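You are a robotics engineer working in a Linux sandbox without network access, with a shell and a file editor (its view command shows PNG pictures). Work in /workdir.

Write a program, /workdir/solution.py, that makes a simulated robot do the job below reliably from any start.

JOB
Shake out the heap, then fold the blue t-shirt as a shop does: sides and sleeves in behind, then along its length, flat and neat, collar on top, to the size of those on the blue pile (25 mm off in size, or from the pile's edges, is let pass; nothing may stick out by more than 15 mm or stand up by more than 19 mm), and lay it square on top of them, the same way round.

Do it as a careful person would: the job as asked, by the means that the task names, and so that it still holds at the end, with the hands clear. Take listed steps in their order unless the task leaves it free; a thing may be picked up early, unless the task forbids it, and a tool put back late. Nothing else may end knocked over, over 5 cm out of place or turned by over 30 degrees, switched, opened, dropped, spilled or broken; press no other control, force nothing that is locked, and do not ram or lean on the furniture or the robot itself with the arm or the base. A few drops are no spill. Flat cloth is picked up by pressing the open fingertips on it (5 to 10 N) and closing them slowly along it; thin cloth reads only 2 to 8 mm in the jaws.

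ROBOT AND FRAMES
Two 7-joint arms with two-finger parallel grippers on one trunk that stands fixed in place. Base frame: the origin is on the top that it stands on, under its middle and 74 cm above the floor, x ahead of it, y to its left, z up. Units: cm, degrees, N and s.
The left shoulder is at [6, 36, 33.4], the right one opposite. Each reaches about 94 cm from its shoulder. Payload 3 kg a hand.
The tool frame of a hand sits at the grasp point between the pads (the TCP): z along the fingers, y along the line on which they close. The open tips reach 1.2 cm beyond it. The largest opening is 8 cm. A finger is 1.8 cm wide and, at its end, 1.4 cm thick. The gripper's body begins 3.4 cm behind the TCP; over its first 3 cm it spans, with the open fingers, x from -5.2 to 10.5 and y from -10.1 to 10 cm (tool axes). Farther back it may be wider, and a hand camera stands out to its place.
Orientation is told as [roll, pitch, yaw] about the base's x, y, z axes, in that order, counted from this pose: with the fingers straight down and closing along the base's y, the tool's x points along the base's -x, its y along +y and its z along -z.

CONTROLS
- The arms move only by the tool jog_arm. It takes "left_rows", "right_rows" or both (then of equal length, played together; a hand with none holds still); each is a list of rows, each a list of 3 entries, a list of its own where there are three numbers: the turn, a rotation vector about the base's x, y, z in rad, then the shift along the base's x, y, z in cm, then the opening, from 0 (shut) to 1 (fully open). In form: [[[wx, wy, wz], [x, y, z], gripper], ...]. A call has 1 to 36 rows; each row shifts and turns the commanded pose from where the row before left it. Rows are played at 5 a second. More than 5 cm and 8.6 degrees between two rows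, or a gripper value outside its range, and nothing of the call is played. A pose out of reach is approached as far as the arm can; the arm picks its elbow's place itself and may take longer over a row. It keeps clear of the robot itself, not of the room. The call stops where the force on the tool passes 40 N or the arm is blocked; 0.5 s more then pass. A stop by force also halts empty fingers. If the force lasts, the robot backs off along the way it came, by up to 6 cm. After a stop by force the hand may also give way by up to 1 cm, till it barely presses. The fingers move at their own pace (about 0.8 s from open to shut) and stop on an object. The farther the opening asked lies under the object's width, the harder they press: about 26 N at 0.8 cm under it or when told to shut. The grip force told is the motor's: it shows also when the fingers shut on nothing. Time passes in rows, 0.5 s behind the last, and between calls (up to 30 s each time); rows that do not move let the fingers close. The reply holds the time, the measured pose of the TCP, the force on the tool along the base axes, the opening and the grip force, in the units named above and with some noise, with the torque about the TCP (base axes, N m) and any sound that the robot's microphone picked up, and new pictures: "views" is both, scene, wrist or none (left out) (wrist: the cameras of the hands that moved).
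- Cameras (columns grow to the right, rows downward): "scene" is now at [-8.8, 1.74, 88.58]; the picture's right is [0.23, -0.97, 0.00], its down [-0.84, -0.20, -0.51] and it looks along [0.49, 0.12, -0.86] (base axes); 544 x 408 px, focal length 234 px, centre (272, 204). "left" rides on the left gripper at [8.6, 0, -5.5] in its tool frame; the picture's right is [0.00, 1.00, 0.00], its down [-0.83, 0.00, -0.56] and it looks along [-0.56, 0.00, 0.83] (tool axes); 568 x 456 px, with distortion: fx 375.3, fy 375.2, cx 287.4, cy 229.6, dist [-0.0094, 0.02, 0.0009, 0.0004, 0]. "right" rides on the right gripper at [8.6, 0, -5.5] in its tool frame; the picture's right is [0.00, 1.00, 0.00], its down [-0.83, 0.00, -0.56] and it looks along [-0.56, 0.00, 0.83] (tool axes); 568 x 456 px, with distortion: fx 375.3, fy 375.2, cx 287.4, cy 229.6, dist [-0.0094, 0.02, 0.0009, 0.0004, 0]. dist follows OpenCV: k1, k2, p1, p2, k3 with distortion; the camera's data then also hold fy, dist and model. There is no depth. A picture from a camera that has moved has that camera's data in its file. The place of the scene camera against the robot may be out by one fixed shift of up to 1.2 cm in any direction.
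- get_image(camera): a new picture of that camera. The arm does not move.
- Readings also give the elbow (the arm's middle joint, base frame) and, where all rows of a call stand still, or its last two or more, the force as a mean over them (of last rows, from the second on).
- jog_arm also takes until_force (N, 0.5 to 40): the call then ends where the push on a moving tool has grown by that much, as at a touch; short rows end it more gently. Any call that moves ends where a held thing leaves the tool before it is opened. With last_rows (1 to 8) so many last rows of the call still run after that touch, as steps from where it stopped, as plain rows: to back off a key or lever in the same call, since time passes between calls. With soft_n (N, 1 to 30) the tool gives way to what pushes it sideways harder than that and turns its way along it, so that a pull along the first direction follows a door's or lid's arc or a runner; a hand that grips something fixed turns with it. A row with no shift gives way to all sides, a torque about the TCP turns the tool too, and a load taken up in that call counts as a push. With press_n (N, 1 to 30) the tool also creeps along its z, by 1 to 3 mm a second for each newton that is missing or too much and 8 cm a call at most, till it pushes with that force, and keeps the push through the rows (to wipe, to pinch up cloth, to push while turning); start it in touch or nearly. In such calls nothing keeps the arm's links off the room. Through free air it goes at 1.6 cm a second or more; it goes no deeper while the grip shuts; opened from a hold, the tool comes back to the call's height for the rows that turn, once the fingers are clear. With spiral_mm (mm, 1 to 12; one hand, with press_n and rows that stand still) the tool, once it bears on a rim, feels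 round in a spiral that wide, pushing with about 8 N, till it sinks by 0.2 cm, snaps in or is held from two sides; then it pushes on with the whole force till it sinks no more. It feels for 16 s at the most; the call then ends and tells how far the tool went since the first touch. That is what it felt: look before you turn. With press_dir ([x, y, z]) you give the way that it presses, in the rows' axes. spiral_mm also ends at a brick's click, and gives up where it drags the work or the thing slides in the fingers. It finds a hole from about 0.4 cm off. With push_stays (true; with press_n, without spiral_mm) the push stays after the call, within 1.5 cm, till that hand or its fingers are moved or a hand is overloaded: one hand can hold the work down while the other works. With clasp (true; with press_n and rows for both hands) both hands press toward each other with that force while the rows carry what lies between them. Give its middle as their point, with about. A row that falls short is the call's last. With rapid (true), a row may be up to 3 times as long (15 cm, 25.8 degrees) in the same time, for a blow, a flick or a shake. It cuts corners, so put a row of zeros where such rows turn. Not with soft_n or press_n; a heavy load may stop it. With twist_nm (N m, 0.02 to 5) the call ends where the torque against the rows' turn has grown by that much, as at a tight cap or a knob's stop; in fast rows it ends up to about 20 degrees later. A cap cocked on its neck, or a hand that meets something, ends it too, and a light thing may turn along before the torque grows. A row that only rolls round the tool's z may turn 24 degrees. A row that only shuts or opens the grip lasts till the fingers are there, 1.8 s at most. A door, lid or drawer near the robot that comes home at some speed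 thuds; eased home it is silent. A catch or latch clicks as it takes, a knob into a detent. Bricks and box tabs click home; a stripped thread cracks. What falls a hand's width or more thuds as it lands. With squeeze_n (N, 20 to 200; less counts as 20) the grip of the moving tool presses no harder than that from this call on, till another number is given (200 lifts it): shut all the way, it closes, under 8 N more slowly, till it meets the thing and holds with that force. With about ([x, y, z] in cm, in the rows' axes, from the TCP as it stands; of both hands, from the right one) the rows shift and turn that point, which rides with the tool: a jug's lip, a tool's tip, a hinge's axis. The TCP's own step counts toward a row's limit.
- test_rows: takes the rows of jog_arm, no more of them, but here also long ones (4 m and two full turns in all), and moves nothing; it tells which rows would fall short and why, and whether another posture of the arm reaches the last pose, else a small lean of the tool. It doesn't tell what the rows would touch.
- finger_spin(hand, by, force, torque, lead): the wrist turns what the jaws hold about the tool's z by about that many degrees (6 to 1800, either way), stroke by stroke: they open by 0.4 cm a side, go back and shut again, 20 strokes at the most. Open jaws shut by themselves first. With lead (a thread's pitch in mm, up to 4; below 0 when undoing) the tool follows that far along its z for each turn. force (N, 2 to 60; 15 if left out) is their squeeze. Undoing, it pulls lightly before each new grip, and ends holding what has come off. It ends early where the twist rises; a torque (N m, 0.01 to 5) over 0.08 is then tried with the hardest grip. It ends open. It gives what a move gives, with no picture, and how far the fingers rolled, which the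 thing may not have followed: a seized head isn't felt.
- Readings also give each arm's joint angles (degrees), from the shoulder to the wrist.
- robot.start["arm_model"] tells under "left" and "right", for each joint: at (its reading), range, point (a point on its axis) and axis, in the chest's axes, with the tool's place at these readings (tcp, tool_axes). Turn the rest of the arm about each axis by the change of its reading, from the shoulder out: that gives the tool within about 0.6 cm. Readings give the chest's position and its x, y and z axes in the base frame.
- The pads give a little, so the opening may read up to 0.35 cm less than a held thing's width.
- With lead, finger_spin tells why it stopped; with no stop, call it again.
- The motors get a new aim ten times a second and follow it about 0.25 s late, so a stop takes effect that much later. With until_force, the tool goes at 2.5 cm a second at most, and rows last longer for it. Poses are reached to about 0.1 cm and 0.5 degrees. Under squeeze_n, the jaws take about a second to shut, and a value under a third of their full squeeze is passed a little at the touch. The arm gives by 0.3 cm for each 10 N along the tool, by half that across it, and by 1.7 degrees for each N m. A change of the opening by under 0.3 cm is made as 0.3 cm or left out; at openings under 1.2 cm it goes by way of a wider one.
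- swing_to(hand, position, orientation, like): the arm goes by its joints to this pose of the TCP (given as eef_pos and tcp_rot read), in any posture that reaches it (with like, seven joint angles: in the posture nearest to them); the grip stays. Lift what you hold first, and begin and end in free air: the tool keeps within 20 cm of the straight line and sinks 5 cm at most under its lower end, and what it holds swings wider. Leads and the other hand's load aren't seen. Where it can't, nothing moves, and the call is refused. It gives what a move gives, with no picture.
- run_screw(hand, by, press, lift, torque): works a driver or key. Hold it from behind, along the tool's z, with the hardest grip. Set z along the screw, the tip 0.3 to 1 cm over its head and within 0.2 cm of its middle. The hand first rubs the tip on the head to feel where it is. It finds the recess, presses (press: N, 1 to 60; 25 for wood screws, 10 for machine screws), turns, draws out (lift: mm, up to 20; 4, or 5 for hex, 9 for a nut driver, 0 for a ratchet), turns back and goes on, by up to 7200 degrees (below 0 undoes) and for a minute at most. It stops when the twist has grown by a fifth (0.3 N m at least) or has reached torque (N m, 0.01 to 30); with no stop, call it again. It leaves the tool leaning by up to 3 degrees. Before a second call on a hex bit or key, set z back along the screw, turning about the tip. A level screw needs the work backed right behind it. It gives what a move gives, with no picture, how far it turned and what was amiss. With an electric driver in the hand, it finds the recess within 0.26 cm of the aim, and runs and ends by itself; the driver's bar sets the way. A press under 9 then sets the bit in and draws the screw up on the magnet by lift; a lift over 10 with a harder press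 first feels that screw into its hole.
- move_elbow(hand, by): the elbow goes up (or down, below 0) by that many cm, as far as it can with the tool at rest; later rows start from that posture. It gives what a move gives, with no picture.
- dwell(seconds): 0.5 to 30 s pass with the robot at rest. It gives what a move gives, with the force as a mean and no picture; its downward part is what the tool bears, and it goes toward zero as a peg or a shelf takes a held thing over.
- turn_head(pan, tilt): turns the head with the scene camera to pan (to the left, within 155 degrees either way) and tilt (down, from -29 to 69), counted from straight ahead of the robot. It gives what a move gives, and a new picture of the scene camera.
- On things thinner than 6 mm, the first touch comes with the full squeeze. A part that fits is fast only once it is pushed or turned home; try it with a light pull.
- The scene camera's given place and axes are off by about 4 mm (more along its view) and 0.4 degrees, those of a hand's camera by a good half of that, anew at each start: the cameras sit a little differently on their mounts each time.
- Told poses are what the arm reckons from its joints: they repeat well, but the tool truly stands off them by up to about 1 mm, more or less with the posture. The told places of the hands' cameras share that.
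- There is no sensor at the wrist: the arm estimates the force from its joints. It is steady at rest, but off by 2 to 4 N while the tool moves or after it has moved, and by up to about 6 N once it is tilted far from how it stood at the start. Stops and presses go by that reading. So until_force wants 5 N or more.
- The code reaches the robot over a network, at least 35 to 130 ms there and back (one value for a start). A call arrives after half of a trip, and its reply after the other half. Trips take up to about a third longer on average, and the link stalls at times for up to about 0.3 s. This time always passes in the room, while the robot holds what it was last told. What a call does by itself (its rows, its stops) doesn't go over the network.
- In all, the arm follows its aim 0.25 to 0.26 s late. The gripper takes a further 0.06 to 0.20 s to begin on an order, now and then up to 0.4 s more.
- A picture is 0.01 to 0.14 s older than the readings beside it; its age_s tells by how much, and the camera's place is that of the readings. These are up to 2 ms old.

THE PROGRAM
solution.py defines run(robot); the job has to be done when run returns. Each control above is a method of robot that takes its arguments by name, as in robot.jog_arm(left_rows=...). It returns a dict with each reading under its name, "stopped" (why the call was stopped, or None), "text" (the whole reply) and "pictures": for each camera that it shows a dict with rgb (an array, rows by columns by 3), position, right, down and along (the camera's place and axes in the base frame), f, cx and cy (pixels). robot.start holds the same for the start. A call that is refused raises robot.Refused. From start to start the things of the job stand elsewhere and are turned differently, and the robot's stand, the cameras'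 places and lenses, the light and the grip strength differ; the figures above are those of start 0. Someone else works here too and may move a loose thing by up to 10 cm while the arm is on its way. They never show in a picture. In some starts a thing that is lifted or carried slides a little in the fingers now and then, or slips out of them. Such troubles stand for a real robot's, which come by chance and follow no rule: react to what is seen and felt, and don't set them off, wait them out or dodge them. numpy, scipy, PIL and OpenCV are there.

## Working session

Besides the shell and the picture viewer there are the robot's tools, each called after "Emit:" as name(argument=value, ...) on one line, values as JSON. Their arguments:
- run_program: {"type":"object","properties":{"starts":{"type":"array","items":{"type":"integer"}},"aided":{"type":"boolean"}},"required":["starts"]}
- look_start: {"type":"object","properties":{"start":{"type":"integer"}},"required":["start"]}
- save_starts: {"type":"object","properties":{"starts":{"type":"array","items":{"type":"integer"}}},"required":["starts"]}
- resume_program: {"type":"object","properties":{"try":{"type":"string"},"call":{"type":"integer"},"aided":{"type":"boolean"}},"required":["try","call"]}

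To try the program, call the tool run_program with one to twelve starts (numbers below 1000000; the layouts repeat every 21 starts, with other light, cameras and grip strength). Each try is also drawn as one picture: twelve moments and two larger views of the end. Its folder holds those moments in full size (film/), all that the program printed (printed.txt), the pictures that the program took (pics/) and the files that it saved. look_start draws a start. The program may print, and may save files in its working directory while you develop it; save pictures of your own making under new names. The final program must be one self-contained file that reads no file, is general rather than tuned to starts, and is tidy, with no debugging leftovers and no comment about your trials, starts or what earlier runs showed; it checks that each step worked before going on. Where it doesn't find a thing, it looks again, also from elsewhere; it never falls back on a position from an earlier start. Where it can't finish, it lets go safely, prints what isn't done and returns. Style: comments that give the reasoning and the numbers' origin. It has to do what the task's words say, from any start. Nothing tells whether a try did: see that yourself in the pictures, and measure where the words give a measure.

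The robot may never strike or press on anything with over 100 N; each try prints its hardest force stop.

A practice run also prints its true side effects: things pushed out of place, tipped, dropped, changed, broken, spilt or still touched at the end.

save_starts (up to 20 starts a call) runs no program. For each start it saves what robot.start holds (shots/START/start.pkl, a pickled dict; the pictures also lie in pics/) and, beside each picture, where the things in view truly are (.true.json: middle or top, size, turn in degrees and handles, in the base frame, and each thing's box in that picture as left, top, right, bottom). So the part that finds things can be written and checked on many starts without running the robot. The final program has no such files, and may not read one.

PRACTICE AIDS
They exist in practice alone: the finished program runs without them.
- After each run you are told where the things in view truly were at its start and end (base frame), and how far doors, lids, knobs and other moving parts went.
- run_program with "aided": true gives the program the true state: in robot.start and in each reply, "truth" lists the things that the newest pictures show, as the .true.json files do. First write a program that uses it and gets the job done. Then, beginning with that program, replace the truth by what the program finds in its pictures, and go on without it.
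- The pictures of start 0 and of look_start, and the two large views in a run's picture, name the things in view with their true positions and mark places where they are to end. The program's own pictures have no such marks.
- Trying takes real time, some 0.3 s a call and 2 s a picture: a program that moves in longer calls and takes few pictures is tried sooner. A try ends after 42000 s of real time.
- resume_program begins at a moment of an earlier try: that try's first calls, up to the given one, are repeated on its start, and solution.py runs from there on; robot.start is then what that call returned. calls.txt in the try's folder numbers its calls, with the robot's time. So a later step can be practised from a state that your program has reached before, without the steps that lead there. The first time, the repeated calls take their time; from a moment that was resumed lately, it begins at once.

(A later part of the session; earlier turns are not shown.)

Emit:
run_program(starts=[0,1,2,3,4,6,9,10], aided=true)

```text
start 0: the program ran to its end; ended at 90 s after 25 calls; force stops 0; side effects: open day tee is still touched; picture: runs/005_start0/film.png
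truly, at the start (base frame, cm): blue t-shirt middle [43.8, 10.8, 4.4], its own corners (two of the hem, then the upper outer ends) [[42.9, 20.2, 0.4], [45.6, 9.8, 0.2], [31.2, 18.9, 1.2], [49.7, 17.7, 0.1]], the middle of its top edge [40.6, -0.1, 0.5], 12% lying open
truly, at the end (base frame, cm): blue t-shirt middle [44.4, -33.3, 25.5], its own corners (two of the hem, then the upper outer ends) [[42.6, -42.7, 23.2], [48.9, -48.1, 6.7], [38.0, -26.5, 0.1], [40.7, -36.8, 32.3]], the middle of its top edge [38.7, -41.7, 18.1], 11% lying open
45.05, 29.94, 40.01] [0, 8, -90] 8.0 F [1.1, 0.7, -0.6] E [-1, 39, 65] R [41.91, -2.06, 73.72] [-24, -58, 104] 0.75 F [1.0, -0.9, -6.1] E [-2, -37, 65] 
   q left [19, -28, -5, 137, -11, 74, -73] pred err [0, 0, 0, 0, 0, 0, 0]
   q right [17, -29, 10, 109, 54, 62, -72] pred err [4, 0, -3, 0, -3, -1, 1]
21 jog_arm t=72.3 real=36 L [45.05, 29.95, 40.0] [0, 8, -90] 8.0 F [1.0, 1.3, -1.4] E [-1, 39, 65] R [41.89, -2.05, 73.74] [-24, -58, 104] 0.75 F [1.4, 0.9, -4.9] E [-2, -37, 65] 
   truth [[39.0, -4.6, 47.5], [42.0, -1.7, 29.4], [46.1, 7.2, 24.0], [40.7, -3.4, 58.1]] [41.4, 0.8, 43.1] 0.08 76.6
22 jog_arm t=75.9 real=69 L [43.96, 26.97, 38.03] [0, 12, -90] 8.0 F [1.8, 4.0, 3.1] E [-1, 39, 65] R [43.95, -30.05, 24.86] [0, -20, 90] 0.75 F [0.8, 1.9, -1.0] E [2, -36, 66] 
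   q left [20, -28, -1, 139, -12, 73, -67] pred err [0, 0, 0, 0, 0, 0, 0]
   q right [2, -21, 0, 155, 28, 49, -107] pred err [0, 0, 0, 0, 1, 0, -1]
   truth [[40.5, -25.5, 0.2], [40.9, -2.6, 1.3], [43.3, 12.1, 0.4], [43.9, -32.0, 7.8]] [41.8, -10.4, 1.9] 0.21 27.5
tail [45.25 12.5 ] -114.82771260042689 dist 42.56985435727963
23 jog_arm t=86.5 real=211 L [44.44, 10.64, 1.45] [0, 0, -115] 0.67 F [0.9, 1.8, 4.9] E [24, 25, 58] R [43.97, -29.96, 24.88] [0, -20, 90] 0.75 F [0.9, 1.5, -0.8] E [2, -36, 66] 
   q left [30, 26, 2, 142, -7, 12, -76] pred err [-1, 0, 1, 0, -2, 0, 2]
   truth [[40.5, -25.5, 0.2], [40.8, -2.5, 1.3], [44.4, 11.0, 1.0], [43.5, -31.1, 7.6]] [41.8, -10.3, 1.9] 0.2 27.5
24 jog_arm t=89.3 real=47 L [43.94, 33.81, 47.9] [0, -10, -90] 0.64 F [0.8, -4.2, -0.6] E [-4, 39, 64] R [43.94, -27.89, 48.01] [0, -10, 90] 0.75 F [-1.2, 7.2, -3.8] E [-4, -35, 65] 
   q left [10, -33, -9, 129, 6, 84, -88] pred err [4, 0, -3, 0, -1, 0, 2]
   q right [-1, -32, 6, 129, 13, 83, -87] pred err [0, 0, 0, 0, 0, 0, 0]
   truth [[42.6, -26.6, 18.8], [47.6, -0.8, 10.2], [43.7, 34.0, 47.4], [43.0, -28.3, 29.5]] [42.2, 2.3, 26.7] 0.11 50.5
25 jog_arm t=90.3 real=21 L [44.04, 35.44, 47.95] [0, -10, -90] 0.0 F [0.4, -0.2, 0.4] E [-4, 39, 64] R [43.95, -29.48, 48.02] [0, -10, 90] 0.75 F [1.1, 1.8, -3.0] E [-4, -35, 64] stopped in row 2 (left hand): the held thing left the tool; the commanded pose is now the measured one
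   q left [9, -32, -10, 128, 5, 84, -90] pred err [3, -1, 6, 2, 3, -2, 8]
   q right [-2, -32, 5, 129, 12, 83, -89] pred err [3, 0, 6, 1, 4, -1, 8]
   truth [[42.8, -42.5, 23.0], [49.0, -48.2, 6.7], [37.6, -24.5, 0.1], [40.7, -36.7, 32.1]] [38.6, -41.8, 18.3] 0.12 50.5
span 64.92010012315139

start 1: the program ran to its end; ended at 13 s after 5 calls; force stops 0; side effects: open day tee is still touched; picture: runs/005_start1/film.png
truly, at the start (base frame, cm): blue t-shirt middle [39.2, 9.2, 4.4], its own corners (two of the hem, then the upper outer ends) [[40.1, -0.2, 0.4], [37.4, 10.2, 0.2], [51.8, 1.1, 1.2], [33.3, 2.3, 0.1]], the middle of its top edge [42.4, 20.1, 0.5], 12% lying open
truly, at the end (base frame, cm): blue t-shirt middle [39.1, 9.4, 3.7], its own corners (two of the hem, then the upper outer ends) [[40.1, -0.2, 0.3], [37.3, 10.2, 0.2], [52.2, 1.5, 1.2], [33.3, 2.1, 0.1]], the middle of its top edge [42.5, 20.2, 0.4], 12% lying open; folded blue t-shirt middle [34.5, 61.2, 1.7], turned 93.0 degrees; shirt board middle [35.0, 61.8, 0.4], turned 94.0 degrees; folded blue t-shirt middle [34.9, 62.1, 3.7], turned 95.0 degrees
1 jog_arm t=2.8 real=2 L [48.01, 12.01, 42.02] [0, 34, 0] 8.0 F [0.1, 0.0, 1.4] E [17, 32, 64] R [46.91, -28.04, 42.05] [0, 0, 90] 8.0 F [0.7, 1.6, -0.2] E [0, -39, 65] 
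   q left [16, 7, 8, 96, 13, 108, 25] pred err [0, 0, 0, 0, 0, 0, 0]
   q right [17, -26, -5, 132, -2, 74, -77] pred err [0, 0, 0, 0, 0, 0, 0]
2 turn_head t=4.0 real=1 L [48.0, 12.05, 41.97] [0, 34, 0] 8.0 F [-1.3, 0.1, 0.9] E [17, 32, 64] R [46.92, -28.04, 42.03] [0, 0, 90] 8.0 F [0.2, 1.5, 0.2] E [0, -39, 65] 
first 5 [33.75 19.75] -56.68499385339089
4 jog_arm t=6.2 real=2 L [34.84, 18.05, 21.95] [0, 0, -57] 8.0 F [0.6, 1.0, 0.1] E [-1, 38, 65] R [46.93, -28.02, 42.03] [0, 0, 90] 8.0 F [0.0, 1.8, 0.1] E [0, -39, 65] 
   q left [24, -27, 8, 164, 5, 43, -29] pred err [0, 0, 0, 0, 0, 0, 0]
5 jog_arm t=12.6 real=182 L [34.82, 18.03, 1.66] [0, 0, -56] 0.0 F [0.6, 1.3, 1.2] E [22, 28, 61] R [46.93, -28.02, 42.03] [0, 0, 90] 8.0 F [-0.3, 1.2, 0.5] E [0, -39, 65] 
   q left [29, 18, -1, 163, -16, -1, -13] pred err [0, 0, 0, 0, 0, 0, 1]

start 2: the program ran to its end; ended at 104 s after 26 calls; force stops 0; side effects: open day tee is still touched; picture: runs/005_start2/film.png
truly, at the start (base frame, cm): blue t-shirt middle [43.8, 10.8, 4.4], its own corners (two of the hem, then the upper outer ends) [[42.9, 20.2, 0.4], [45.6, 9.8, 0.2], [31.2, 18.9, 1.2], [49.7, 17.7, 0.1]], the middle of its top edge [40.6, -0.1, 0.5], 12% lying open
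truly, at the end (base frame, cm): blue t-shirt middle [43.8, -32.1, 24.2], its own corners (two of the hem, then the upper outer ends) [[47.8, -33.7, 8.8], [50.4, -27.1, 0.4], [41.4, -28.1, 0.1], [43.8, -33.5, 44.2]], the middle of its top edge [39.9, -39.2, 24.9], 9% lying open
L [45.02, 30.05, 39.98] [0, 8, -90] 8.0 F [-0.4, -0.1, -0.3] E [-1, 38, 65] R [41.89, -2.12, 73.67] [-24, -58, 104] 1.08 F [2.2, -0.3, -1.7] E [-3, -36, 65] 
   q left [15, -28, -2, 137, -10, 74, -74] pred err [0, 0, 0, 0, 0, 0, 0]
   q right [12, -30, 13, 109, 57, 64, -74] pred err [6, 1, -4, 1, -3, -1, 1]
22 jog_arm t=83.2 real=58 L [45.02, 30.05, 39.98] [0, 8, -90] 8.0 F [-0.7, 0.3, -0.3] E [-2, 38, 65] R [41.87, -2.14, 73.69] [-24, -58, 104] 1.08 F [1.3, -0.2, -1.6] E [-3, -36, 65] 
   truth [[44.6, 4.8, 38.2], [49.7, -1.2, 19.4], [40.0, 3.2, 28.7], [41.5, 1.2, 73.1]] [39.7, 1.5, 54.2] 0.08 77.5
23 jog_arm t=86.9 real=94 L [44.07, 26.96, 37.97] [0, 12, -90] 8.0 F [0.5, 1.5, -0.1] E [-1, 38, 65] R [43.96, -30.01, 24.93] [0, -20, 90] 1.08 F [0.4, -0.2, -0.9] E [2, -35, 66] 
   q left [16, -28, 2, 139, -11, 72, -68] pred err [0, 0, 0, 0, 0, 0, 0]
   q right [-4, -22, 6, 155, 30, 50, -108] pred err [0, 0, 0, 0, 0, 0, 0]
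   truth [[44.3, -4.5, 2.5], [49.3, 2.1, 0.1], [38.6, 6.3, 1.9], [43.3, -26.9, 22.3]] [40.5, -24.0, 3.2] 0.23 27.8
tail [55.75  8.  ] -128.30528006817525 dist 39.79653502504961
24 jog_arm t=97.3 real=234 L [54.61, 6.24, 1.59] [0, 0, -128] 0.72 F [-0.8, -0.8, 7.7] E [29, 25, 54] R [43.96, -30.02, 24.95] [0, -20, 90] 1.08 F [0.3, -0.6, -1.5] E [2, -35, 66] 
   q left [24, 36, 7, 120, -10, 24, -90] pred err [-1, 0, 1, 0, -2, 0, 1]
   truth [[44.3, -4.5, 2.4], [48.9, 2.5, 0.1], [38.6, 6.3, 1.9], [43.3, -26.9, 22.3]] [40.7, -23.7, 3.3] 0.22 27.8
25 jog_arm t=100.3 real=69 L [43.9, 34.16, 47.69] [0, -10, -90] 0.0 F [-0.8, -0.5, 0.2] E [-4, 37, 64] R [43.95, -27.98, 47.93] [0, -10, 90] 1.08 F [0.5, -0.2, -1.5] E [-4, -33, 64] stopped in row 12 (left hand): the held thing left the tool; the commanded pose is now the measured one
   q left [3, -32, -4, 129, 8, 84, -91] pred err [3, 0, -3, 1, -1, 0, 1]
   q right [-8, -32, 11, 128, 16, 84, -90] pred err [-1, 0, 1, 0, 1, 0, -1]
   truth [[47.1, -40.3, 12.1], [47.0, -30.4, 0.4], [42.7, -48.4, 5.8], [43.7, -25.3, 44.2]] [39.3, -38.0, 28.9] 0.12 50.5
26 jog_arm t=104.4 real=61 L [44.0, 42.97, 47.98] [0, -10, -90] 0.0 F [-1.4, -0.3, 0.0] E [-3, 38, 65] R [44.0, -36.96, 47.98] [0, -10, 90] 1.08 F [-1.1, 0.3, -1.6] E [-3, -34, 65] 
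   q left [0, -30, -12, 126, 4, 86, -100] pred err [0, 0, 0, 0, 0, 0, 0]
   q right [-10, -32, 2, 128, 12, 85, -99] pred err [1, 0, -1, 0, 0, 0, 0]
   truth [[47.8, -33.7, 8.8], [50.4, -27.1, 0.4], [41.4, -28.1, 0.1], [43.8, -33.5, 44.2]] [39.8, -39.2, 25.0] 0.09 50.6
span 79.93

start 3: the program ran to its end; ended at 95 s after 26 calls; force stops 0; side effects: open day tee is still touched; picture: runs/005_start3/film.png
truly, at the start (base frame, cm): blue t-shirt middle [43.8, 10.8, 4.4], its own corners (two of the hem, then the upper outer ends) [[42.9, 20.2, 0.4], [45.6, 9.8, 0.2], [31.2, 18.9, 1.2], [49.7, 17.7, 0.1]], the middle of its top edge [40.6, -0.1, 0.5], 12% lying open
truly, at the end (base frame, cm): blue t-shirt middle [43.8, 31.5, 12.2], its own corners (two of the hem, then the upper outer ends) [[48.5, 5.8, 0.7], [36.0, 34.4, 0.2], [43.9, 36.3, 49.2], [32.3, 21.9, 0.6]], the middle of its top edge [43.7, 42.4, 14.2], 16% lying open
6, 30.0, 40.04] [0, 8, -90] 7.99 F [-0.4, 0.6, -4.2] E [-1, 40, 65] R [42.04, -2.08, 73.6] [-24, -58, 104] 0.81 F [4.3, 0.7, -0.6] E [-2, -37, 65] 
   q left [20, -29, -6, 137, -12, 74, -73] pred err [0, 0, 0, 0, 0, 0, 0]
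   q right [18, -29, 10, 109, 54, 60, -73] pred err [7, 0, -4, 1, -4, -3, 1]
22 jog_arm t=79.9 real=57 L [45.05, 29.95, 40.01] [0, 8, -90] 7.99 F [-2.7, -1.2, -1.3] E [-1, 40, 65] R [42.01, -2.16, 73.68] [-25, -58, 104] 0.81 F [3.0, 2.7, 0.9] E [-2, -37, 65] 
   truth [[43.5, 4.5, 49.9], [44.5, -6.1, 34.3], [43.9, 11.1, 38.6], [38.7, 2.7, 64.7]] [47.3, 3.0, 64.0] 0.08 78.3
23 jog_arm t=83.7 real=86 L [43.94, 26.94, 38.04] [0, 12, -90] 7.99 F [-0.6, -0.3, -1.2] E [-1, 39, 65] R [43.87, -29.96, 24.89] [0, -20, 90] 0.81 F [0.8, 0.5, 0.2] E [2, -36, 66] 
   q left [21, -28, -2, 139, -13, 73, -67] pred err [0, 0, 0, 0, 0, 0, 0]
   q right [2, -22, 0, 155, 28, 49, -107] pred err [1, 0, -1, 0, 0, 0, 0]
   truth [[43.7, -20.0, 1.6], [41.8, -14.7, 0.1], [41.5, -2.1, 1.4], [40.4, -26.2, 12.7]] [47.6, -25.8, 11.6] 0.13 28.2
tail [43.25 -2.  ] -115.90156005178994 dist 27.966873261056556
24 jog_arm t=90.4 real=129 L [42.41, -3.78, 1.29] [0, 0, -116] 0.3 F [-1.2, -1.1, 0.0] E [24, 20, 55] R [43.89, -29.92, 24.92] [0, -20, 90] 0.81 F [0.2, -0.7, 0.1] E [2, -36, 66] 
   q left [40, 34, 7, 126, -10, 21, -61] pred err [0, 0, 0, 0, 1, 1, 0]
   truth [[43.7, -20.0, 1.6], [41.8, -14.8, 0.1], [42.5, -3.6, 2.5], [40.5, -26.1, 12.8]] [47.5, -25.7, 11.6] 0.12 28.3
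25 jog_arm t=93.7 real=69 L [43.88, 33.32, 47.92] [0, -10, -91] 0.3 F [0.9, -24.2, -3.5] E [-4, 39, 64] R [44.01, -27.26, 48.11] [0, -10, 91] 0.78 F [-0.7, 23.0, 0.3] E [-4, -35, 65] 
   q left [10, -33, -9, 129, 5, 83, -88] pred err [2, 0, -1, 0, 0, 0, 1]
   q right [0, -32, 6, 128, 14, 83, -87] pred err [1, 0, 0, 0, 0, 0, 0]
   truth [[41.3, -21.1, 19.5], [47.6, -3.6, 11.6], [43.9, 33.7, 49.1], [43.6, -24.3, 33.6]] [41.7, -1.3, 32.3] 0.12 50.8
26 jog_arm t=95.0 real=30 L [43.99, 35.92, 48.0] [0, -10, -90] 0.3 F [1.7, -2.4, -2.2] E [-4, 39, 64] R [44.08, -29.84, 48.08] [0, -10, 90] 0.0 F [0.6, 1.8, 0.9] E [-4, -35, 64] stopped in row 2 (right hand): the held thing left the tool; the commanded pose is now the measured one
   q left [9, -33, -11, 128, 4, 84, -90] pred err [2, -1, 6, 2, 3, -1, 8]
   q right [-3, -32, 5, 128, 13, 83, -90] pred err [1, 0, 7, 0, 4, -1, 8]
   truth [[48.2, 6.1, 0.5], [36.0, 34.4, 0.2], [43.9, 36.3, 49.2], [32.2, 22.5, 0.7]] [44.2, 42.1, 14.2] 0.16 49.5
span 65.76011024929932

start 4: the program ran to its end; ended at 103 s after 23 calls; force stops 0; side effects: open day tee is still touched; picture: runs/005_start4/film.png
truly, at the start (base frame, cm): blue t-shirt middle [43.8, 10.8, 4.4], its own corners (two of the hem, then the upper outer ends) [[42.9, 20.2, 0.4], [45.6, 9.8, 0.2], [31.2, 18.9, 1.2], [49.7, 17.7, 0.1]], the middle of its top edge [40.6, -0.1, 0.5], 12% lying open
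truly, at the end (base frame, cm): blue t-shirt middle [44.1, 35.4, 27.9], its own corners (two of the hem, then the upper outer ends) [[44.3, 20.6, 0.2], [49.6, 51.4, 10.8], [51.9, 31.4, 35.8], [40.9, 43.1, 19.2]], the middle of its top edge [42.9, 35.9, 45.5], 10% lying open
eal=71 L [45.09, 30.01, 40.11] [0, 8, -90] 7.96 F [0.7, 1.3, -1.4] E [-2, 36, 65] R [42.05, -2.02, 74.01] [-24, -58, 103] 0.44 F [-0.7, 1.2, -0.8] E [-2, -37, 65] 
   q left [4, -28, 7, 137, -5, 73, -78] pred err [1, 0, 0, 0, 0, 0, 0]
   q right [19, -29, 9, 109, 53, 60, -72] pred err [3, 0, -2, 0, -2, -1, 1]
19 jog_arm t=87.5 real=37 L [45.1, 30.0, 40.09] [0, 8, -90] 7.96 F [0.9, 1.3, -1.7] E [-2, 36, 65] R [42.05, -2.04, 74.01] [-24, -59, 104] 0.44 F [-1.1, 0.3, 0.3] E [-2, -37, 65] 
   truth [[47.5, -0.4, 72.0], [49.8, -0.8, 35.0], [41.2, 0.7, 9.1], [40.7, -3.8, 35.2]] [41.9, 5.4, 20.6] 0.07 76.6
20 jog_arm t=91.9 real=71 L [44.0, 26.99, 37.97] [0, 12, -90] 7.96 F [1.0, 0.7, -0.5] E [-2, 35, 65] R [43.96, -29.97, 25.04] [0, -20, 90] 0.44 F [-0.4, 2.9, 1.9] E [2, -36, 66] 
   q left [5, -28, 12, 139, -6, 72, -73] pred err [0, 0, 0, 0, 0, 0, 0]
   q right [2, -22, 0, 155, 27, 49, -106] pred err [0, 0, 0, 0, 0, 0, 0]
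   truth [[48.6, -29.0, 20.4], [50.8, -9.5, 0.2], [39.2, -0.2, 0.1], [38.6, -6.8, 0.1]] [40.8, 11.1, 0.2] 0.2 27.1
tail [44.75 13.  ] -108.59544078275667 dist 42.97726142973747
21 jog_arm t=98.7 real=123 L [44.25, 10.98, 1.82] [0, 0, -109] 0.86 F [1.3, -0.7, 12.3] E [26, 28, 58] R [44.07, -29.95, 25.02] [0, -20, 90] 0.44 F [-1.2, 2.7, 1.6] E [2, -36, 66] 
   q left [19, 26, 10, 142, -21, 12, -60] pred err [0, -1, 0, 0, 1, 0, -1]
   truth [[48.7, -29.0, 20.4], [51.0, -10.1, 0.2], [39.7, -0.6, 0.1], [38.6, -6.9, 0.1]] [43.3, 10.2, 0.1] 0.19 27.1
22 jog_arm t=101.5 real=69 L [43.85, 33.77, 47.47] [0, -10, -90] 0.8 F [0.7, -9.5, -0.8] E [-4, 34, 64] R [43.84, -27.68, 48.09] [0, -10, 90] 0.44 F [-0.8, 8.2, 0.3] E [-4, -35, 64] 
   q left [-8, -32, 5, 129, 12, 84, -96] pred err [5, 0, -3, 1, -2, -1, 2]
   q right [-1, -32, 6, 128, 13, 83, -87] pred err [0, 0, 0, 0, 0, 0, 0]
   truth [[47.6, -28.2, 42.7], [44.5, 3.1, 16.0], [50.1, 28.4, 35.2], [40.7, 6.8, 27.5]] [42.9, 33.0, 45.3] 0.12 50.8
23 jog_arm t=103.1 real=37 L [43.9, 36.7, 47.65] [0, -10, -90] 0.8 F [0.1, 1.2, -1.3] E [-3, 34, 65] R [43.95, -30.57, 48.03] [0, -10, 90] 0.0 F [0.2, 1.5, 1.4] E [-4, -35, 64] stopped in row 3 (right hand): the held thing left the tool; the commanded pose is now the measured one
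   q left [-9, -32, 2, 128, 11, 85, -98] pred err [3, -2, 5, 3, 3, -1, 7]
   q right [-2, -32, 4, 128, 12, 84, -90] pred err [3, -1, 5, 1, 3, -1, 7]
   truth [[43.5, 20.3, 0.2], [48.7, 53.9, 12.1], [51.6, 31.9, 35.6], [40.7, 45.8, 20.4]] [42.9, 35.9, 45.5] 0.1 50.7
span 67.27109185972829

start 6: the program ran to its end; ended at 94 s after 26 calls; force stops 0; side effects: open day tee is still touched; picture: runs/005_start6/film.png
truly, at the start (base frame, cm): blue t-shirt middle [39.2, 9.2, 4.4], its own corners (two of the hem, then the upper outer ends) [[40.1, -0.2, 0.4], [37.4, 10.2, 0.2], [51.8, 1.1, 1.2], [33.3, 2.3, 0.1]], the middle of its top edge [42.4, 20.1, 0.5], 12% lying open
truly, at the end (base frame, cm): blue t-shirt middle [43.5, 39.8, 12.7], its own corners (two of the hem, then the upper outer ends) [[38.1, 45.1, 0.1], [34.6, 31.6, 4.7], [51.8, 26.1, 1.4], [44.1, 35.7, 47.1]], the middle of its top edge [49.9, 49.9, 15.1], 14% lying open
30.02, 40.01] [0, 8, -90] 8.02 F [1.5, 0.0, -0.7] E [-2, 37, 65] R [41.76, -2.13, 73.44] [-23, -58, 103] 1.03 F [-0.7, -0.6, -0.3] E [-3, -36, 65] 
   q left [8, -29, 3, 137, -6, 73, -77] pred err [-1, 0, 1, 0, 1, 0, 0]
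   q right [13, -30, 12, 109, 57, 64, -74] pred err [2, 0, -1, 1, -1, 0, 0]
22 jog_arm t=80.1 real=51 L [45.01, 30.0, 40.04] [0, 8, -90] 8.02 F [1.3, -0.2, -0.3] E [-2, 37, 65] R [41.71, -2.16, 73.47] [-24, -58, 104] 1.03 F [-2.2, -0.3, -0.2] E [-3, -36, 65] 
   truth [[34.4, -1.2, 35.7], [41.4, 1.7, 54.8], [42.6, 2.9, 59.8], [42.0, 10.6, 33.3]] [37.7, 5.5, 51.8] 0.09 76.5
23 jog_arm t=84.5 real=89 L [44.02, 27.02, 37.94] [0, 12, -90] 8.02 F [0.8, 0.3, -0.5] E [-1, 36, 65] R [44.06, -29.92, 25.01] [0, -20, 90] 0.99 F [0.0, 1.0, -0.8] E [2, -35, 66] 
   q left [9, -28, 8, 139, -8, 72, -71] pred err [0, 0, 0, 0, 0, 0, 0]
   q right [-2, -22, 5, 155, 29, 49, -108] pred err [1, 0, -1, 0, 0, -1, 0]
   truth [[37.4, -18.5, 0.1], [43.6, -26.7, 3.6], [44.4, -25.1, 7.6], [44.7, 4.3, 0.5]] [38.5, -18.4, 2.6] 0.18 27.5
tail [42.75  5.  ] -82.19481734688141 dist 34.944563239508376
24 jog_arm t=89.9 real=107 L [43.02, 3.07, 1.38] [0, 0, -82] 0.42 F [1.2, -0.2, -0.3] E [26, 24, 57] R [44.06, -29.94, 24.98] [0, -20, 90] 0.99 F [-0.4, 0.7, -0.3] E [2, -35, 66] 
   q left [26, 30, 12, 134, -21, 17, -25] pred err [1, 0, -1, 0, 1, 0, -1]
   truth [[37.4, -18.5, 0.1], [43.6, -26.8, 3.6], [44.4, -25.1, 7.6], [43.1, 3.1, 0.5]] [38.5, -18.4, 2.6] 0.17 27.4
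25 jog_arm t=92.9 real=61 L [43.99, 33.34, 47.99] [0, -10, -90] 0.42 F [1.1, -18.7, -1.9] E [-4, 36, 65] R [43.96, -27.41, 48.05] [0, -10, 91] 0.99 F [-0.8, 17.3, -0.1] E [-4, -34, 65] 
   q left [-1, -32, 0, 129, 10, 84, -93] pred err [5, 0, -3, 0, -2, 0, 2]
   q right [-4, -32, 9, 128, 15, 84, -89] pred err [1, 0, 0, 0, 0, 0, 0]
   truth [[39.1, -4.4, 14.3], [42.1, -22.7, 25.6], [45.5, -25.0, 23.1], [44.1, 33.2, 47.2]] [46.7, 1.1, 28.0] 0.12 50.2
26 jog_arm t=94.1 real=25 L [44.01, 35.82, 47.96] [0, -10, -90] 0.42 F [0.7, 0.3, 0.8] E [-4, 36, 65] R [44.03, -29.82, 48.03] [0, -10, 90] 0.04 F [-0.6, -0.4, 0.7] E [-4, -34, 64] stopped in row 2 (right hand): the held thing left the tool; the commanded pose is now the measured one
   q left [-2, -32, -2, 128, 9, 84, -95] pred err [3, -2, 6, 2, 3, -2, 8]
   q right [-5, -32, 7, 128, 14, 84, -91] pred err [3, -1, 6, 0, 3, -1, 8]
   truth [[38.1, 45.1, 0.1], [34.3, 32.0, 4.9], [49.9, 26.0, 1.9], [44.1, 35.7, 47.1]] [50.1, 49.8, 15.2] 0.13 48.8
span 65.64004037171215

start 9: the program ran to its end; ended at 102 s after 26 calls; force stops 0; side effects: open day tee is still touched; picture: runs/005_start9/film.png
truly, at the start (base frame, cm): blue t-shirt middle [39.2, 9.2, 4.4], its own corners (two of the hem, then the upper outer ends) [[40.1, -0.2, 0.4], [37.4, 10.2, 0.2], [51.8, 1.1, 1.2], [33.3, 2.3, 0.1]], the middle of its top edge [42.4, 20.1, 0.5], 12% lying open
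truly, at the end (base frame, cm): blue t-shirt middle [44.0, 38.0, 19.7], its own corners (two of the hem, then the upper outer ends) [[33.2, 34.3, 0.2], [41.4, 21.8, 1.5], [46.6, 48.0, 0.2], [42.2, 38.3, 38.8]], the middle of its top edge [44.9, 41.3, 31.1], 12% lying open
 29.96, 39.99] [0, 8, -90] 7.98 F [-0.8, -0.6, -3.1] E [-1, 39, 65] R [42.01, -2.16, 73.76] [-24, -58, 104] 0.63 F [-3.2, -1.1, -1.4] E [-2, -37, 65] 
   q left [19, -29, -6, 137, -11, 74, -72] pred err [0, 0, 0, 0, 0, 0, 0]
   q right [17, -29, 10, 109, 54, 62, -72] pred err [7, 1, -5, 0, -4, -2, 2]
22 jog_arm t=86.2 real=43 L [45.1, 29.96, 39.97] [0, 8, -90] 7.98 F [-0.9, 0.9, -2.0] E [-1, 39, 65] R [42.0, -2.11, 73.77] [-24, -58, 104] 0.63 F [-2.2, -2.0, -0.8] E [-2, -37, 65] 
   truth [[41.3, -2.8, 63.9], [40.2, -5.7, 57.6], [45.5, -5.2, 19.7], [34.1, 2.0, 23.8]] [46.7, -0.5, 20.4] 0.08 76.0
23 jog_arm t=89.9 real=70 L [44.01, 27.01, 38.05] [0, 12, -90] 7.98 F [1.2, 0.6, -0.4] E [-1, 39, 65] R [43.96, -30.11, 24.98] [0, -20, 90] 0.63 F [-1.4, 0.6, 0.0] E [2, -36, 66] 
   q left [20, -28, -1, 139, -12, 73, -67] pred err [0, 0, 0, 0, 0, 0, 0]
   q right [1, -22, 1, 155, 28, 49, -107] pred err [0, 0, -1, 0, 0, 0, -1]
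   truth [[43.8, -30.0, 12.5], [44.0, -32.1, 5.9], [44.7, -1.6, 0.1], [33.5, 5.7, 0.7]] [46.0, 3.8, 0.2] 0.23 26.5
tail [41.75 14.25] -92.41577091742948 dist 44.41501660474754
24 jog_arm t=97.3 real=140 L [41.8, 12.22, 1.59] [0, 0, -93] 0.67 F [-0.7, -1.1, 9.2] E [23, 26, 59] R [43.94, -30.01, 24.92] [0, -20, 90] 0.63 F [-2.4, 1.1, -0.5] E [2, -36, 66] 
   q left [30, 24, 2, 148, -8, 9, -53] pred err [0, 0, 0, 0, -2, 0, 1]
   truth [[43.9, -29.5, 12.4], [44.2, -31.2, 5.6], [44.7, -1.6, 0.1], [34.2, 6.8, 0.7]] [45.7, 3.9, 0.2] 0.21 26.5
25 jog_arm t=100.2 real=56 L [43.84, 33.87, 47.64] [0, -10, -90] 0.65 F [-0.5, -6.8, -1.8] E [-4, 39, 64] R [44.03, -27.81, 48.17] [0, -10, 90] 0.57 F [-2.4, 7.3, 0.1] E [-4, -35, 64] 
   q left [10, -33, -9, 129, 5, 83, -89] pred err [5, -1, -4, 1, -2, 0, 2]
   q right [-1, -32, 6, 128, 14, 83, -88] pred err [0, 0, 0, 0, 0, 0, 0]
   truth [[40.8, -18.4, 31.0], [39.4, -22.7, 26.9], [51.3, 8.9, 4.5], [41.6, 30.8, 37.9]] [44.8, 30.5, 29.1] 0.19 50.0
26 jog_arm t=101.9 real=25 L [43.94, 36.85, 47.89] [0, -10, -90] 0.65 F [-1.3, -0.3, -2.0] E [-4, 39, 64] R [44.05, -30.74, 48.03] [0, -10, 90] 0.0 F [-1.4, 0.9, -0.1] E [-4, -35, 64] stopped in row 4 (right hand): the held thing left the tool; the commanded pose is now the measured one
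   q left [9, -33, -12, 128, 4, 84, -91] pred err [2, -2, 5, 2, 3, -1, 7]
   q right [-4, -32, 5, 129, 12, 84, -91] pred err [1, 0, 6, 0, 3, -1, 6]
   truth [[33.3, 34.2, 0.2], [41.3, 21.5, 1.5], [46.6, 48.1, 0.7], [42.1, 38.2, 38.7]] [44.5, 41.6, 31.3] 0.12 50.2
span 67.5902345017385

start 10: the program ran to its end; ended at 142 s after 37 calls; force stops 0; side effects: none; picture: runs/005_start10/film.png
truly, at the start (base frame, cm): blue t-shirt middle [43.8, 10.8, 4.4], its own corners (two of the hem, then the upper outer ends) [[42.9, 20.2, 0.4], [45.6, 9.8, 0.2], [31.2, 18.9, 1.2], [49.7, 17.7, 0.1]], the middle of its top edge [40.6, -0.1, 0.5], 12% lying open
truly, at the end (base frame, cm): blue t-shirt middle [42.5, -1.9, 1.1], its own corners (two of the hem, then the upper outer ends) [[48.6, -19.3, 4.6], [45.7, -20.8, 4.8], [23.3, -8.7, 0.1], [56.1, 22.3, 2.9]], the middle of its top edge [30.5, 19.3, 0.2], 54% lying open
9.9, 22.3, 24.1] 0.12 60.4
32 jog_arm t=128.9 real=28 L [44.0, 27.31, 57.92] [0, -10, -90] 0.47 F [-0.2, -5.3, 1.3] E [-2, 34, 65] R [43.9, -21.15, 57.86] [0, -10, 90] 0.78 F [1.4, 3.9, 0.9] E [-1, -36, 65] stopped in row 5 (left hand): the force on the tool changed by as much as was asked; the commanded pose now lies on the row's line, as far along as the tool got
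   q left [-4, -28, 8, 111, 14, 97, -86] pred err [3, 0, 7, 0, 3, -2, 10]
   q right [9, -26, 5, 110, 12, 94, -75] pred err [3, 2, 7, -1, 3, -3, 10]
   truth [[42.4, -21.1, 49.8], [39.8, -16.5, 43.9], [46.0, -6.2, 2.5], [44.0, 26.0, 58.4]] [42.1, 22.2, 24.4] 0.1 60.1
span 48.46014032171181
33 jog_arm t=129.8 real=9 L [44.01, 26.6, 59.98] [0, -10, -90] 0.47 F [1.0, -2.9, 0.3] E [-1, 34, 65] R [44.04, -20.56, 60.04] [0, -10, 90] 0.78 F [1.0, 1.9, -0.2] E [0, -36, 66] 
   q left [-4, -27, 8, 106, 14, 100, -84] pred err [0, 0, 0, 0, 0, 0, 0]
   q right [10, -25, 6, 105, 12, 96, -74] pred err [0, 0, 0, 0, 0, 0, 0]
34 jog_arm t=131.2 real=17 L [44.05, 26.57, 59.98] [0, -10, -90] 0.47 F [-0.7, -3.5, 0.8] E [-1, 34, 65] R [44.0, -20.61, 60.02] [0, -10, 90] 0.78 F [2.0, 3.1, -0.1] E [0, -36, 65] 
35 jog_arm t=133.2 real=27 L [19.98, 22.47, 52.07] [-45, -9, -86] 0.47 F [-0.3, -2.2, 2.1] E [-9, 35, 62] R [20.09, -24.42, 52.14] [45, -9, 86] 0.74 F [1.4, 0.4, -0.7] E [-9, -39, 62] 
   q left [1, -42, 9, 130, 27, 134, -73] pred err [1, 0, -1, 0, 0, 0, 1]
   q right [11, -42, 0, 130, 24, 132, -69] pred err [0, 0, 0, 0, 0, 0, 0]
   truth [[16.7, -24.4, 45.1], [12.8, -20.2, 38.8], [23.5, -8.7, 0.1], [20.2, 21.2, 52.5]] [14.1, 19.0, 19.2] 0.13 53.8
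36 jog_arm t=137.5 real=60 L [53.95, 22.4, 2.92] [-1, -10, -90] 0.46 F [-0.4, -1.7, 0.3] E [28, 34, 58] R [53.91, -24.53, 3.04] [1, -10, 90] 0.74 F [1.2, 2.2, 3.8] E [27, -32, 58] 
   q left [-1, 28, 15, 136, 12, 15, -89] pred err [1, 0, 0, 0, 1, 1, 0]
   q right [7, 26, 6, 136, 25, 17, -102] pred err [0, 0, 0, 0, 0, 1, 0]
   truth [[49.2, -25.2, 2.4], [45.2, -21.9, 5.1], [23.3, -8.7, 0.1], [53.9, 21.1, 3.3]] [30.5, 19.3, 0.2] 0.51 5.9
37 jog_arm t=142.1 real=20 L [35.02, 23.1, 49.99] [-10, 8, -91] 8.0 F [-0.3, -0.5, 0.5] E [-6, 34, 64] R [35.12, -25.02, 49.97] [10, 8, 91] 8.0 F [2.7, -2.3, 0.5] E [-6, -37, 64] 
   q left [1, -36, 18, 125, 5, 102, -76] pred err [0, 0, 0, 0, 0, 0, 0]
   q right [12, -36, 8, 126, 0, 102, -72] pred err [-1, 0, 1, 0, 0, 0, 0]
   truth [[48.6, -19.3, 4.6], [45.7, -20.8, 4.8], [23.3, -8.7, 0.1], [56.1, 22.3, 2.9]] [30.5, 19.3, 0.2] 0.54 6.6
```

```bash
cd /workdir; for i in 0 2 3 4 6 9 10; do echo "== $i total real $(grep -o 'real=[0-9.]*' runs/005_start$i/printed.txt | cut -d= -f2 | awk '{s+=$1} END{print s}')"; grep -E "^(first|tail|span|held)" runs/005_start$i/printed.txt | cut -c1-70 | awk '{printf "%s | ", $1" "$NF}'; echo; grep -B1 -A0 "truth" runs/005_start$i/printed.txt | grep -A1 -E "^[0-9]+ jog.*(73\.|74\.)" | grep truth | cut -c10-; done
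```

```text
== 0 total real 1717
first -27.696885752486025 | tail 40.54697275999775 | tail 32.596088722421904 | tail 41.50340949849783 | tail 42.56985435727963 | span 64.92010012315139 | 
[[50.4, -4.8, 2.4], [43.9, 7.3, 24.4], [42.3, 2.2, 73.2], [41.6, -0.3, 12.2]] [39.4, 8.8, 47.3] 0.07 76.8
[[45.8, 2.1, 60.2], [42.3, 4.9, 70.4], [48.1, 10.3, 36.3], [38.2, 4.8, 66.7]] [45.3, 6.1, 57.6] 0.09 78.2
[[44.2, -3.9, 0.7], [49.1, 1.2, 21.6], [41.6, 2.6, 72.5], [36.0, 3.0, 10.1]] [46.8, 6.7, 43.2] 0.07 75.6
[[39.0, -4.6, 47.5], [42.0, -1.7, 29.4], [46.1, 7.2, 24.0], [40.7, -3.4, 58.1]] [41.4, 0.8, 43.1] 0.08 76.6
== 2 total real 1914
first -29.19887538409796 | tail 42.05117358647676 | tail 43.33631848692272 | tail 39.9676769402476 | tail 39.79653502504961 | span 79.93 | 
[[47.5, -0.7, 2.1], [39.9, 3.2, 23.7], [42.5, 2.4, 73.2], [39.7, 0.7, 11.9]] [47.0, 7.3, 46.7] 0.07 76.7
[[39.6, 2.8, 55.0], [40.7, -2.3, 34.6], [44.9, 8.3, 22.7], [40.4, -3.1, 45.0]] [46.6, -0.4, 35.8] 0.08 76.4
[[40.8, 5.2, 0.2], [50.3, 5.7, 21.4], [41.9, 2.0, 73.6], [35.8, -4.4, 6.9]] [42.8, 8.6, 40.3] 0.07 75.6
[[44.6, 4.8, 38.2], [49.7, -1.2, 19.4], [40.0, 3.2, 28.7], [41.5, 1.2, 73.1]] [39.7, 1.5, 54.2] 0.08 77.5
== 3 total real 1679
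first -28.53984789474879 | tail 42.90761354351929 | tail 42.57001996710831 | tail 40.37740457235953 | tail 27.966873261056556 | span 65.76011024929932 | 
[[48.9, -3.2, 1.8], [38.1, 2.3, 23.6], [42.3, 2.3, 73.2], [40.0, 3.5, 11.5]] [50.5, 2.7, 46.3] 0.07 76.6
[[42.2, -1.0, 48.2], [49.8, -3.9, 28.9], [40.3, 8.1, 25.5], [40.3, -2.1, 60.5]] [43.0, 4.1, 44.9] 0.08 76.6
[[48.9, -1.7, 0.2], [51.2, 1.4, 21.3], [41.8, 2.3, 73.9], [35.0, 1.1, 6.5]] [43.0, 6.2, 39.7] 0.08 75.7
[[43.5, 4.5, 49.9], [44.5, -6.1, 34.3], [43.9, 11.1, 38.6], [38.7, 2.7, 64.7]] [47.3, 3.0, 64.0] 0.08 78.3
== 4 total real 1758
first -66.33884039856514 | tail 34.45541176651354 | tail 41.840417062930904 | tail 42.749467832945015 | tail 42.97726142973747 | span 67.27109185972829 | 
[[44.7, -1.3, 13.4], [42.1, 6.2, 13.6], [34.5, 3.5, 40.7], [35.4, 1.1, 41.1]] [43.8, -4.6, 66.8] 0.07 74.5
[[41.8, 0.5, 74.8], [39.0, -2.6, 46.7], [40.7, 3.0, 14.4], [38.7, 4.7, 41.1]] [44.4, 2.5, 25.7] 0.07 77.8
[[47.2, -7.5, 9.5], [39.0, -1.9, 15.4], [41.8, -0.9, 53.9], [34.8, -3.1, 38.0]] [39.7, 1.8, 73.4] 0.06 77.0
[[47.5, -0.4, 72.0], [49.8, -0.8, 35.0], [41.2, 0.7, 9.1], [40.7, -3.8, 35.2]] [41.9, 5.4, 20.6] 0.07 76.6
== 6 total real 1754
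first 44.47761312185142 | tail 39.81066440038398 | tail 37.67614099134889 | tail 42.20763911900309 | tail 34.944563239508376 | span 65.64004037171215 | 
[[42.8, 9.6, 24.6], [40.3, -9.0, 0.9], [45.9, -1.2, 5.1], [41.8, 0.7, 71.8]] [45.1, 2.2, 35.1] 0.09 74.8
[[33.6, -1.6, 47.5], [44.7, 1.8, 66.4], [42.8, 2.8, 66.2], [41.7, 9.5, 29.6]] [36.5, 1.4, 50.4] 0.09 76.3
[[46.6, 3.5, 21.6], [35.9, -4.9, 0.2], [42.2, 0.4, 8.4], [42.2, 1.5, 73.7]] [42.7, 2.1, 40.1] 0.1 76.2
[[34.4, -1.2, 35.7], [41.4, 1.7, 54.8], [42.6, 2.9, 59.8], [42.0, 10.6, 33.3]] [37.7, 5.5, 51.8] 0.09 76.5
== 9 total real 1752
first -31.87501570733167 | tail 44.077805072394426 | tail 46.59387513397013 | tail 43.705532830523865 | tail 44.41501660474754 | span 67.5902345017385 | 
[[34.8, 5.2, 25.8], [43.3, -7.5, 9.9], [51.5, -2.8, 24.1], [42.9, 1.8, 64.7]] [44.2, 5.7, 55.0] 0.09 76.0
[[40.1, -4.7, 48.4], [43.8, -1.4, 71.0], [39.4, -1.9, 28.2], [35.7, 4.3, 18.5]] [48.2, -2.3, 21.1] 0.09 77.0
[[32.0, -2.5, 22.9], [43.4, -4.6, 7.0], [42.1, 6.7, 23.2], [40.4, -0.9, 67.9]] [36.5, 0.3, 56.2] 0.09 76.7
[[41.3, -2.8, 63.9], [40.2, -5.7, 57.6], [45.5, -5.2, 19.7], [34.1, 2.0, 23.8]] [46.7, -0.5, 20.4] 0.08 76.0
== 10 total real 2351
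first -67.9796560767637 | tail 32.622466185130754 | tail 44.31503695135546 | tail 42.11513742112211 | tail 43.68466664631882 | span 64.30034992128736 | held 0} | span 48.46014032171181 | 
[[43.1, -0.7, 13.7], [42.5, 2.4, 14.1], [35.2, 1.4, 42.2], [39.3, -2.6, 41.4]] [45.5, -0.6, 69.4] 0.06 74.6
[[41.0, 0.9, 73.8], [38.5, -2.0, 55.9], [41.1, -4.8, 17.4], [31.4, 5.8, 33.9]] [43.5, 3.5, 24.0] 0.08 77.5
[[36.0, -7.4, 9.3], [45.2, -0.2, 15.9], [47.9, 3.2, 51.4], [39.7, 4.9, 36.0]] [41.8, 0.8, 71.3] 0.07 77.0
[[44.3, -0.5, 69.6], [41.4, -2.1, 65.3], [38.7, -0.1, 22.2], [30.8, 3.8, 30.9]] [40.3, 7.4, 25.5] 0.08 77.0
```

View /workdir/runs/005_start10/film.png

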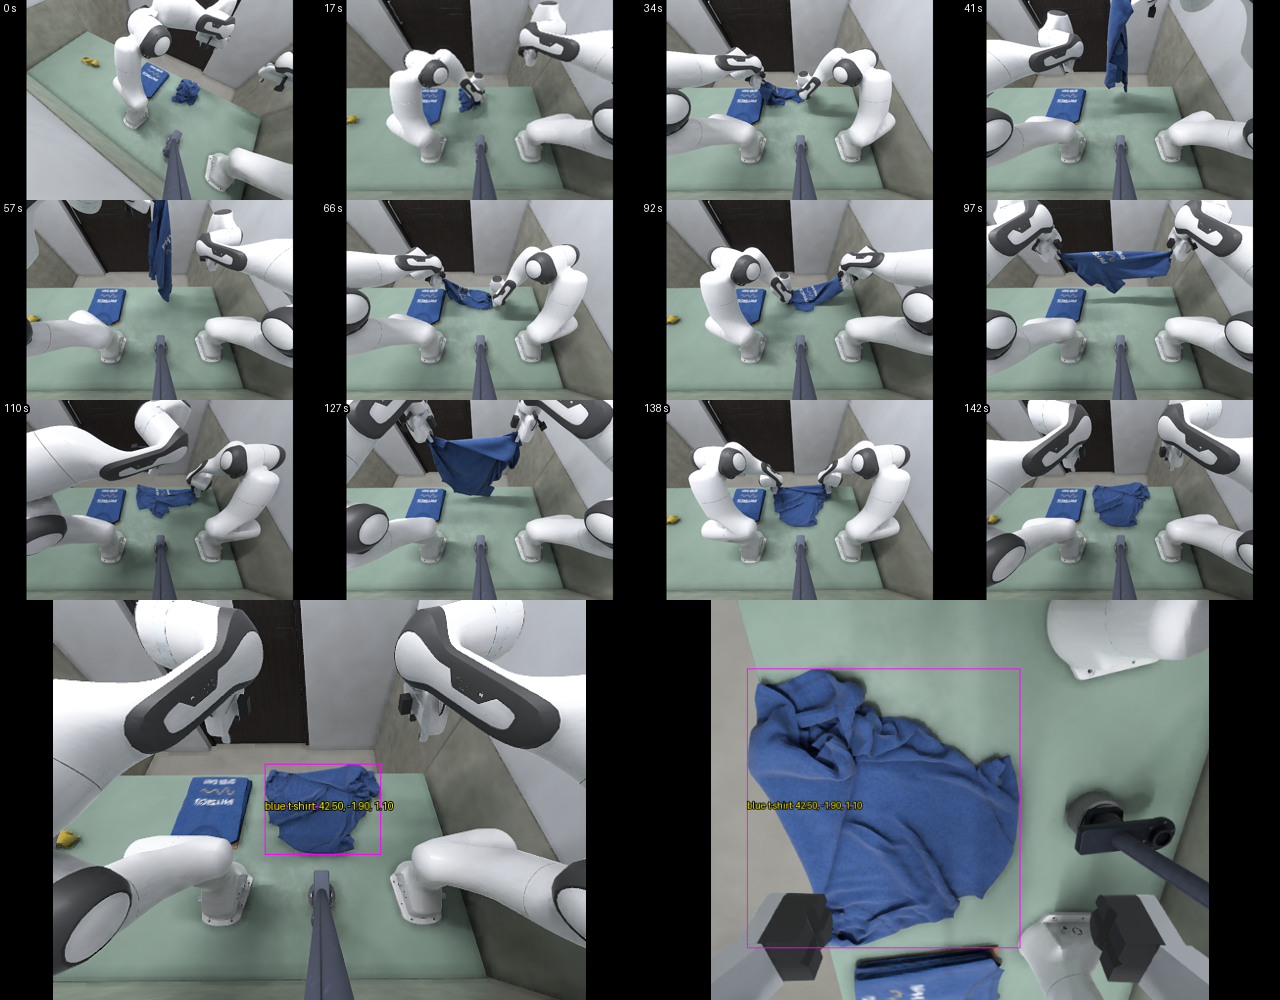

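```bash
cd /workdir; ls runs/005_start0/pics | grep png | tr '\n' ' '; grep -E "^[0-9]+ |truth|tail" runs/005_start0/printed.txt | cut -c1-200 | head -22; python3 -c "
import cv2,numpy as np
d='runs/005_start0/pics/'
import glob
f=sorted(glob.glob(d+'*_right.png')+glob.glob(d+'*_left.png'))
print(f)
"
```

```text
000_left.png 000_right.png 000_scene.png 002_scene.png 003_left.png 010_scene.png 011_left.png 011_right.png 011_scene.png 012_right.png 012_scene.png 014_scene.png 016_left.png 016_right.png 016_scene.png 017_left.png 017_scene.png 019_scene.png 020_left.png 020_right.png 020_scene.png 021_right.png 021_scene.png 023_scene.png 024_left.png 024_right.png 024_scene.png 025_left.png 025_scene.png 026_scene.png 027_scene.png 1 jog_arm t=2.8 real=2 L [47.96, 12.01, 41.98] [0, 34, 0] 8.0 F [0.9, 4.6, 1.2] E [17, 32, 64] R [47.03, -27.99, 42.0] [0, 0, 90] 8.0 F [1.3, 2.3, -1.9] E [0, -39, 65] 
2 turn_head t=4.0 real=1 L [47.97, 12.02, 41.98] [0, 34, 0] 8.0 F [0.6, 4.1, 2.2] E [17, 32, 64] R [47.05, -27.99, 42.02] [0, 0, 90] 8.0 F [0.6, 1.9, -1.5] E [0, -39, 65] 
4 jog_arm t=5.9 real=1 L [30.72, 15.82, 21.94] [0, 0, -28] 8.0 F [2.0, 1.9, 1.8] E [-4, 39, 64] R [47.05, -27.99, 42.02] [0, 0, 90] 8.0 F [1.0, 2.5, -1.1] E [0, -39, 65] 
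5 jog_arm t=10.1 real=101 L [30.83, 15.75, 1.66] [0, 0, -28] 0.49 F [-0.4, 2.1, 1.2] E [20, 26, 61] R [47.05, -28.0, 42.02] [0, 0, 90] 8.0 F [1.5, 2.7, -1.0] E [0, -39, 65] 
6 move_elbow t=11.1 real=26 L [30.83, 15.76, 1.66] [0, 0, -28] 0.49 F [-0.3, 2.0, 1.3] E [20, 26, 61] R [47.05, -27.99, 42.02] [0, 0, 90] 8.0 F [1.4, 2.8, -1.0] E [0, -39, 65] 
7 jog_arm t=15.6 real=118 L [42.1, 2.0, 74.08] [24, -59, -104] 0.49 F [-0.8, 3.3, -3.4] E [3, 44, 65] R [47.05, -28.0, 42.02] [0, 0, 90] 8.0 F [1.2, 2.9, -0.4] E [0, -39, 65] 
8 jog_arm t=17.9 real=58 L [42.03, 2.03, 74.07] [24, -59, -104] 0.49 F [0.0, 1.8, -4.0] E [3, 44, 65] R [47.05, -28.0, 42.02] [0, 0, 90] 8.0 F [1.2, 2.8, -0.7] E [0, -39, 65] 
   truth [[50.4, -4.8, 2.4], [43.9, 7.3, 24.4], [42.3, 2.2, 73.2], [41.6, -0.3, 12.2]] [39.4, 8.8, 47.3] 0.07 76.8
9 jog_arm t=21.7 real=70 L [43.92, 28.16, 24.98] [0, -20, -90] 0.49 F [0.0, 1.2, 0.8] E [3, 44, 65] R [44.02, -27.01, 37.97] [0, 12, 90] 8.0 F [1.3, 1.8, -1.3] E [-1, -38, 65] 
   truth [[51.4, -3.6, 0.1], [45.9, 0.2, 0.7], [44.1, 28.8, 24.3], [41.4, -1.6, 0.1]] [46.2, 14.5, 0.2] 0.18 27.5
tail [ 47.25 -12.25] 109.63418067002337 dist 40.54697275999775
10 jog_arm t=26.9 real=82 L [43.92, 28.12, 25.02] [0, -20, -90] 0.49 F [0.0, 1.1, 0.7] E [3, 44, 65] R [46.81, -10.24, 1.98] [-1, 0, 110] 1.16 F [1.8, 2.0, 13.7] E [25, -26, 58] 
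   truth [[50.7, -4.3, 0.1], [45.5, 0.7, 0.9], [44.1, 28.8, 24.3], [40.6, -1.5, 0.1]] [46.3, 14.6, 0.2] 0.17 27.5
11 jog_arm t=30.7 real=66 L [44.99, 30.01, 39.91] [0, 8, -90] 8.0 F [-0.2, 1.2, 0.8] E [-1, 41, 65] R [41.79, -2.14, 73.39] [-24, -58, 104] 1.04 F [1.8, 1.1, -5.5] E [-1, -40, 65] 
12 jog_arm t=33.0 real=38 L [45.0, 29.97, 39.91] [0, 8, -90] 8.0 F [-0.6, 1.7, 1.6] E [-1, 41, 65] R [41.76, -2.13, 73.39] [-24, -58, 104] 1.01 F [-0.8, -1.1, -3.7] E [-1, -41, 65] 
   truth [[45.8, 2.1, 60.2], [42.3, 4.9, 70.4], [48.1, 10.3, 36.3], [38.2, 4.8, 66.7]] [45.3, 6.1, 57.6] 0.09 78.2
13 swing_to t=34.1 real=17 L [45.01, 29.98, 39.9] [0, 8, -90] 8.0 F [-0.4, 1.9, 1.5] E [-1, 41, 65] R [41.76, -2.11, 73.43] [-24, -58, 104] 1.01 F [-0.5, -0.3, -2.1] E [-2, -38, 65] 
14 jog_arm t=38.4 real=90 L [44.04, 26.97, 38.05] [0, 12, -90] 8.0 F [1.2, 1.5, 0.2] E [0, 40, 65] R [44.12, -30.09, 24.97] [0, -20, 90] 1.01 F [0.4, 2.2, -3.5] E [2, -37, 66] 
   truth [[46.1, -28.5, 8.6], [43.7, -23.7, 18.3], [46.1, 1.8, 0.4], [38.8, -25.0, 15.2]] [45.5, -19.6, 5.0] 0.17 29.3
tail [44.75  2.5 ] -105.06652438361826 dist 32.596088722421904
15 jog_arm t=49.7 real=260 L [44.22, 0.59, 1.46] [0, 0, -105] 0.58 F [2.3, 3.4, 4.6] E [24, 20, 56] R [44.13, -30.07, 24.97] [0, -20, 90] 1.01 F [-0.4, 2.1, -4.2] E [2, -37, 66] 
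   truth [[46.2, -28.0, 8.6], [43.7, -23.5, 18.4], [44.0, 2.0, 1.2], [38.8, -24.9, 15.3]] [45.5, -19.2, 5.1] 0.16 29.3
['runs/005_start0/pics/000_left.png', 'runs/005_start0/pics/000_right.png', 'runs/005_start0/pics/003_left.png', 'runs/005_start0/pics/011_left.png', 'runs/005_start0/pics/011_right.png', 'runs/005_start0/pics/012_right.png', 'runs/005_start0/pics/016_left.png', 'runs/005_start0/pics/016_right.png', 'runs/005_start0/pics/017_left.png', 'runs/005_start0/pics/020_left.png', 'runs/005_start0/pics/020_right.png', 'runs/005_start0/pics/021_right.png', 'runs/005_start0/pics/024_left.png', 'runs/005_start0/pics/024_right.png', 'runs/005_start0/pics/025_left.png']
```

```bash
cd /workdir; python3 -c "
import cv2,numpy as np
d='runs/005_start0/pics/'
ims=[cv2.resize(cv2.imread(d+n+'.png'),(568,456)) for n in ['010_scene','011_scene','011_right','016_left','020_right','024_left']]
cv2.imwrite('pics/a.png',np.vstack([np.hstack(ims[:3]),np.hstack(ims[3:])]))"
```

```text
(no output)
```

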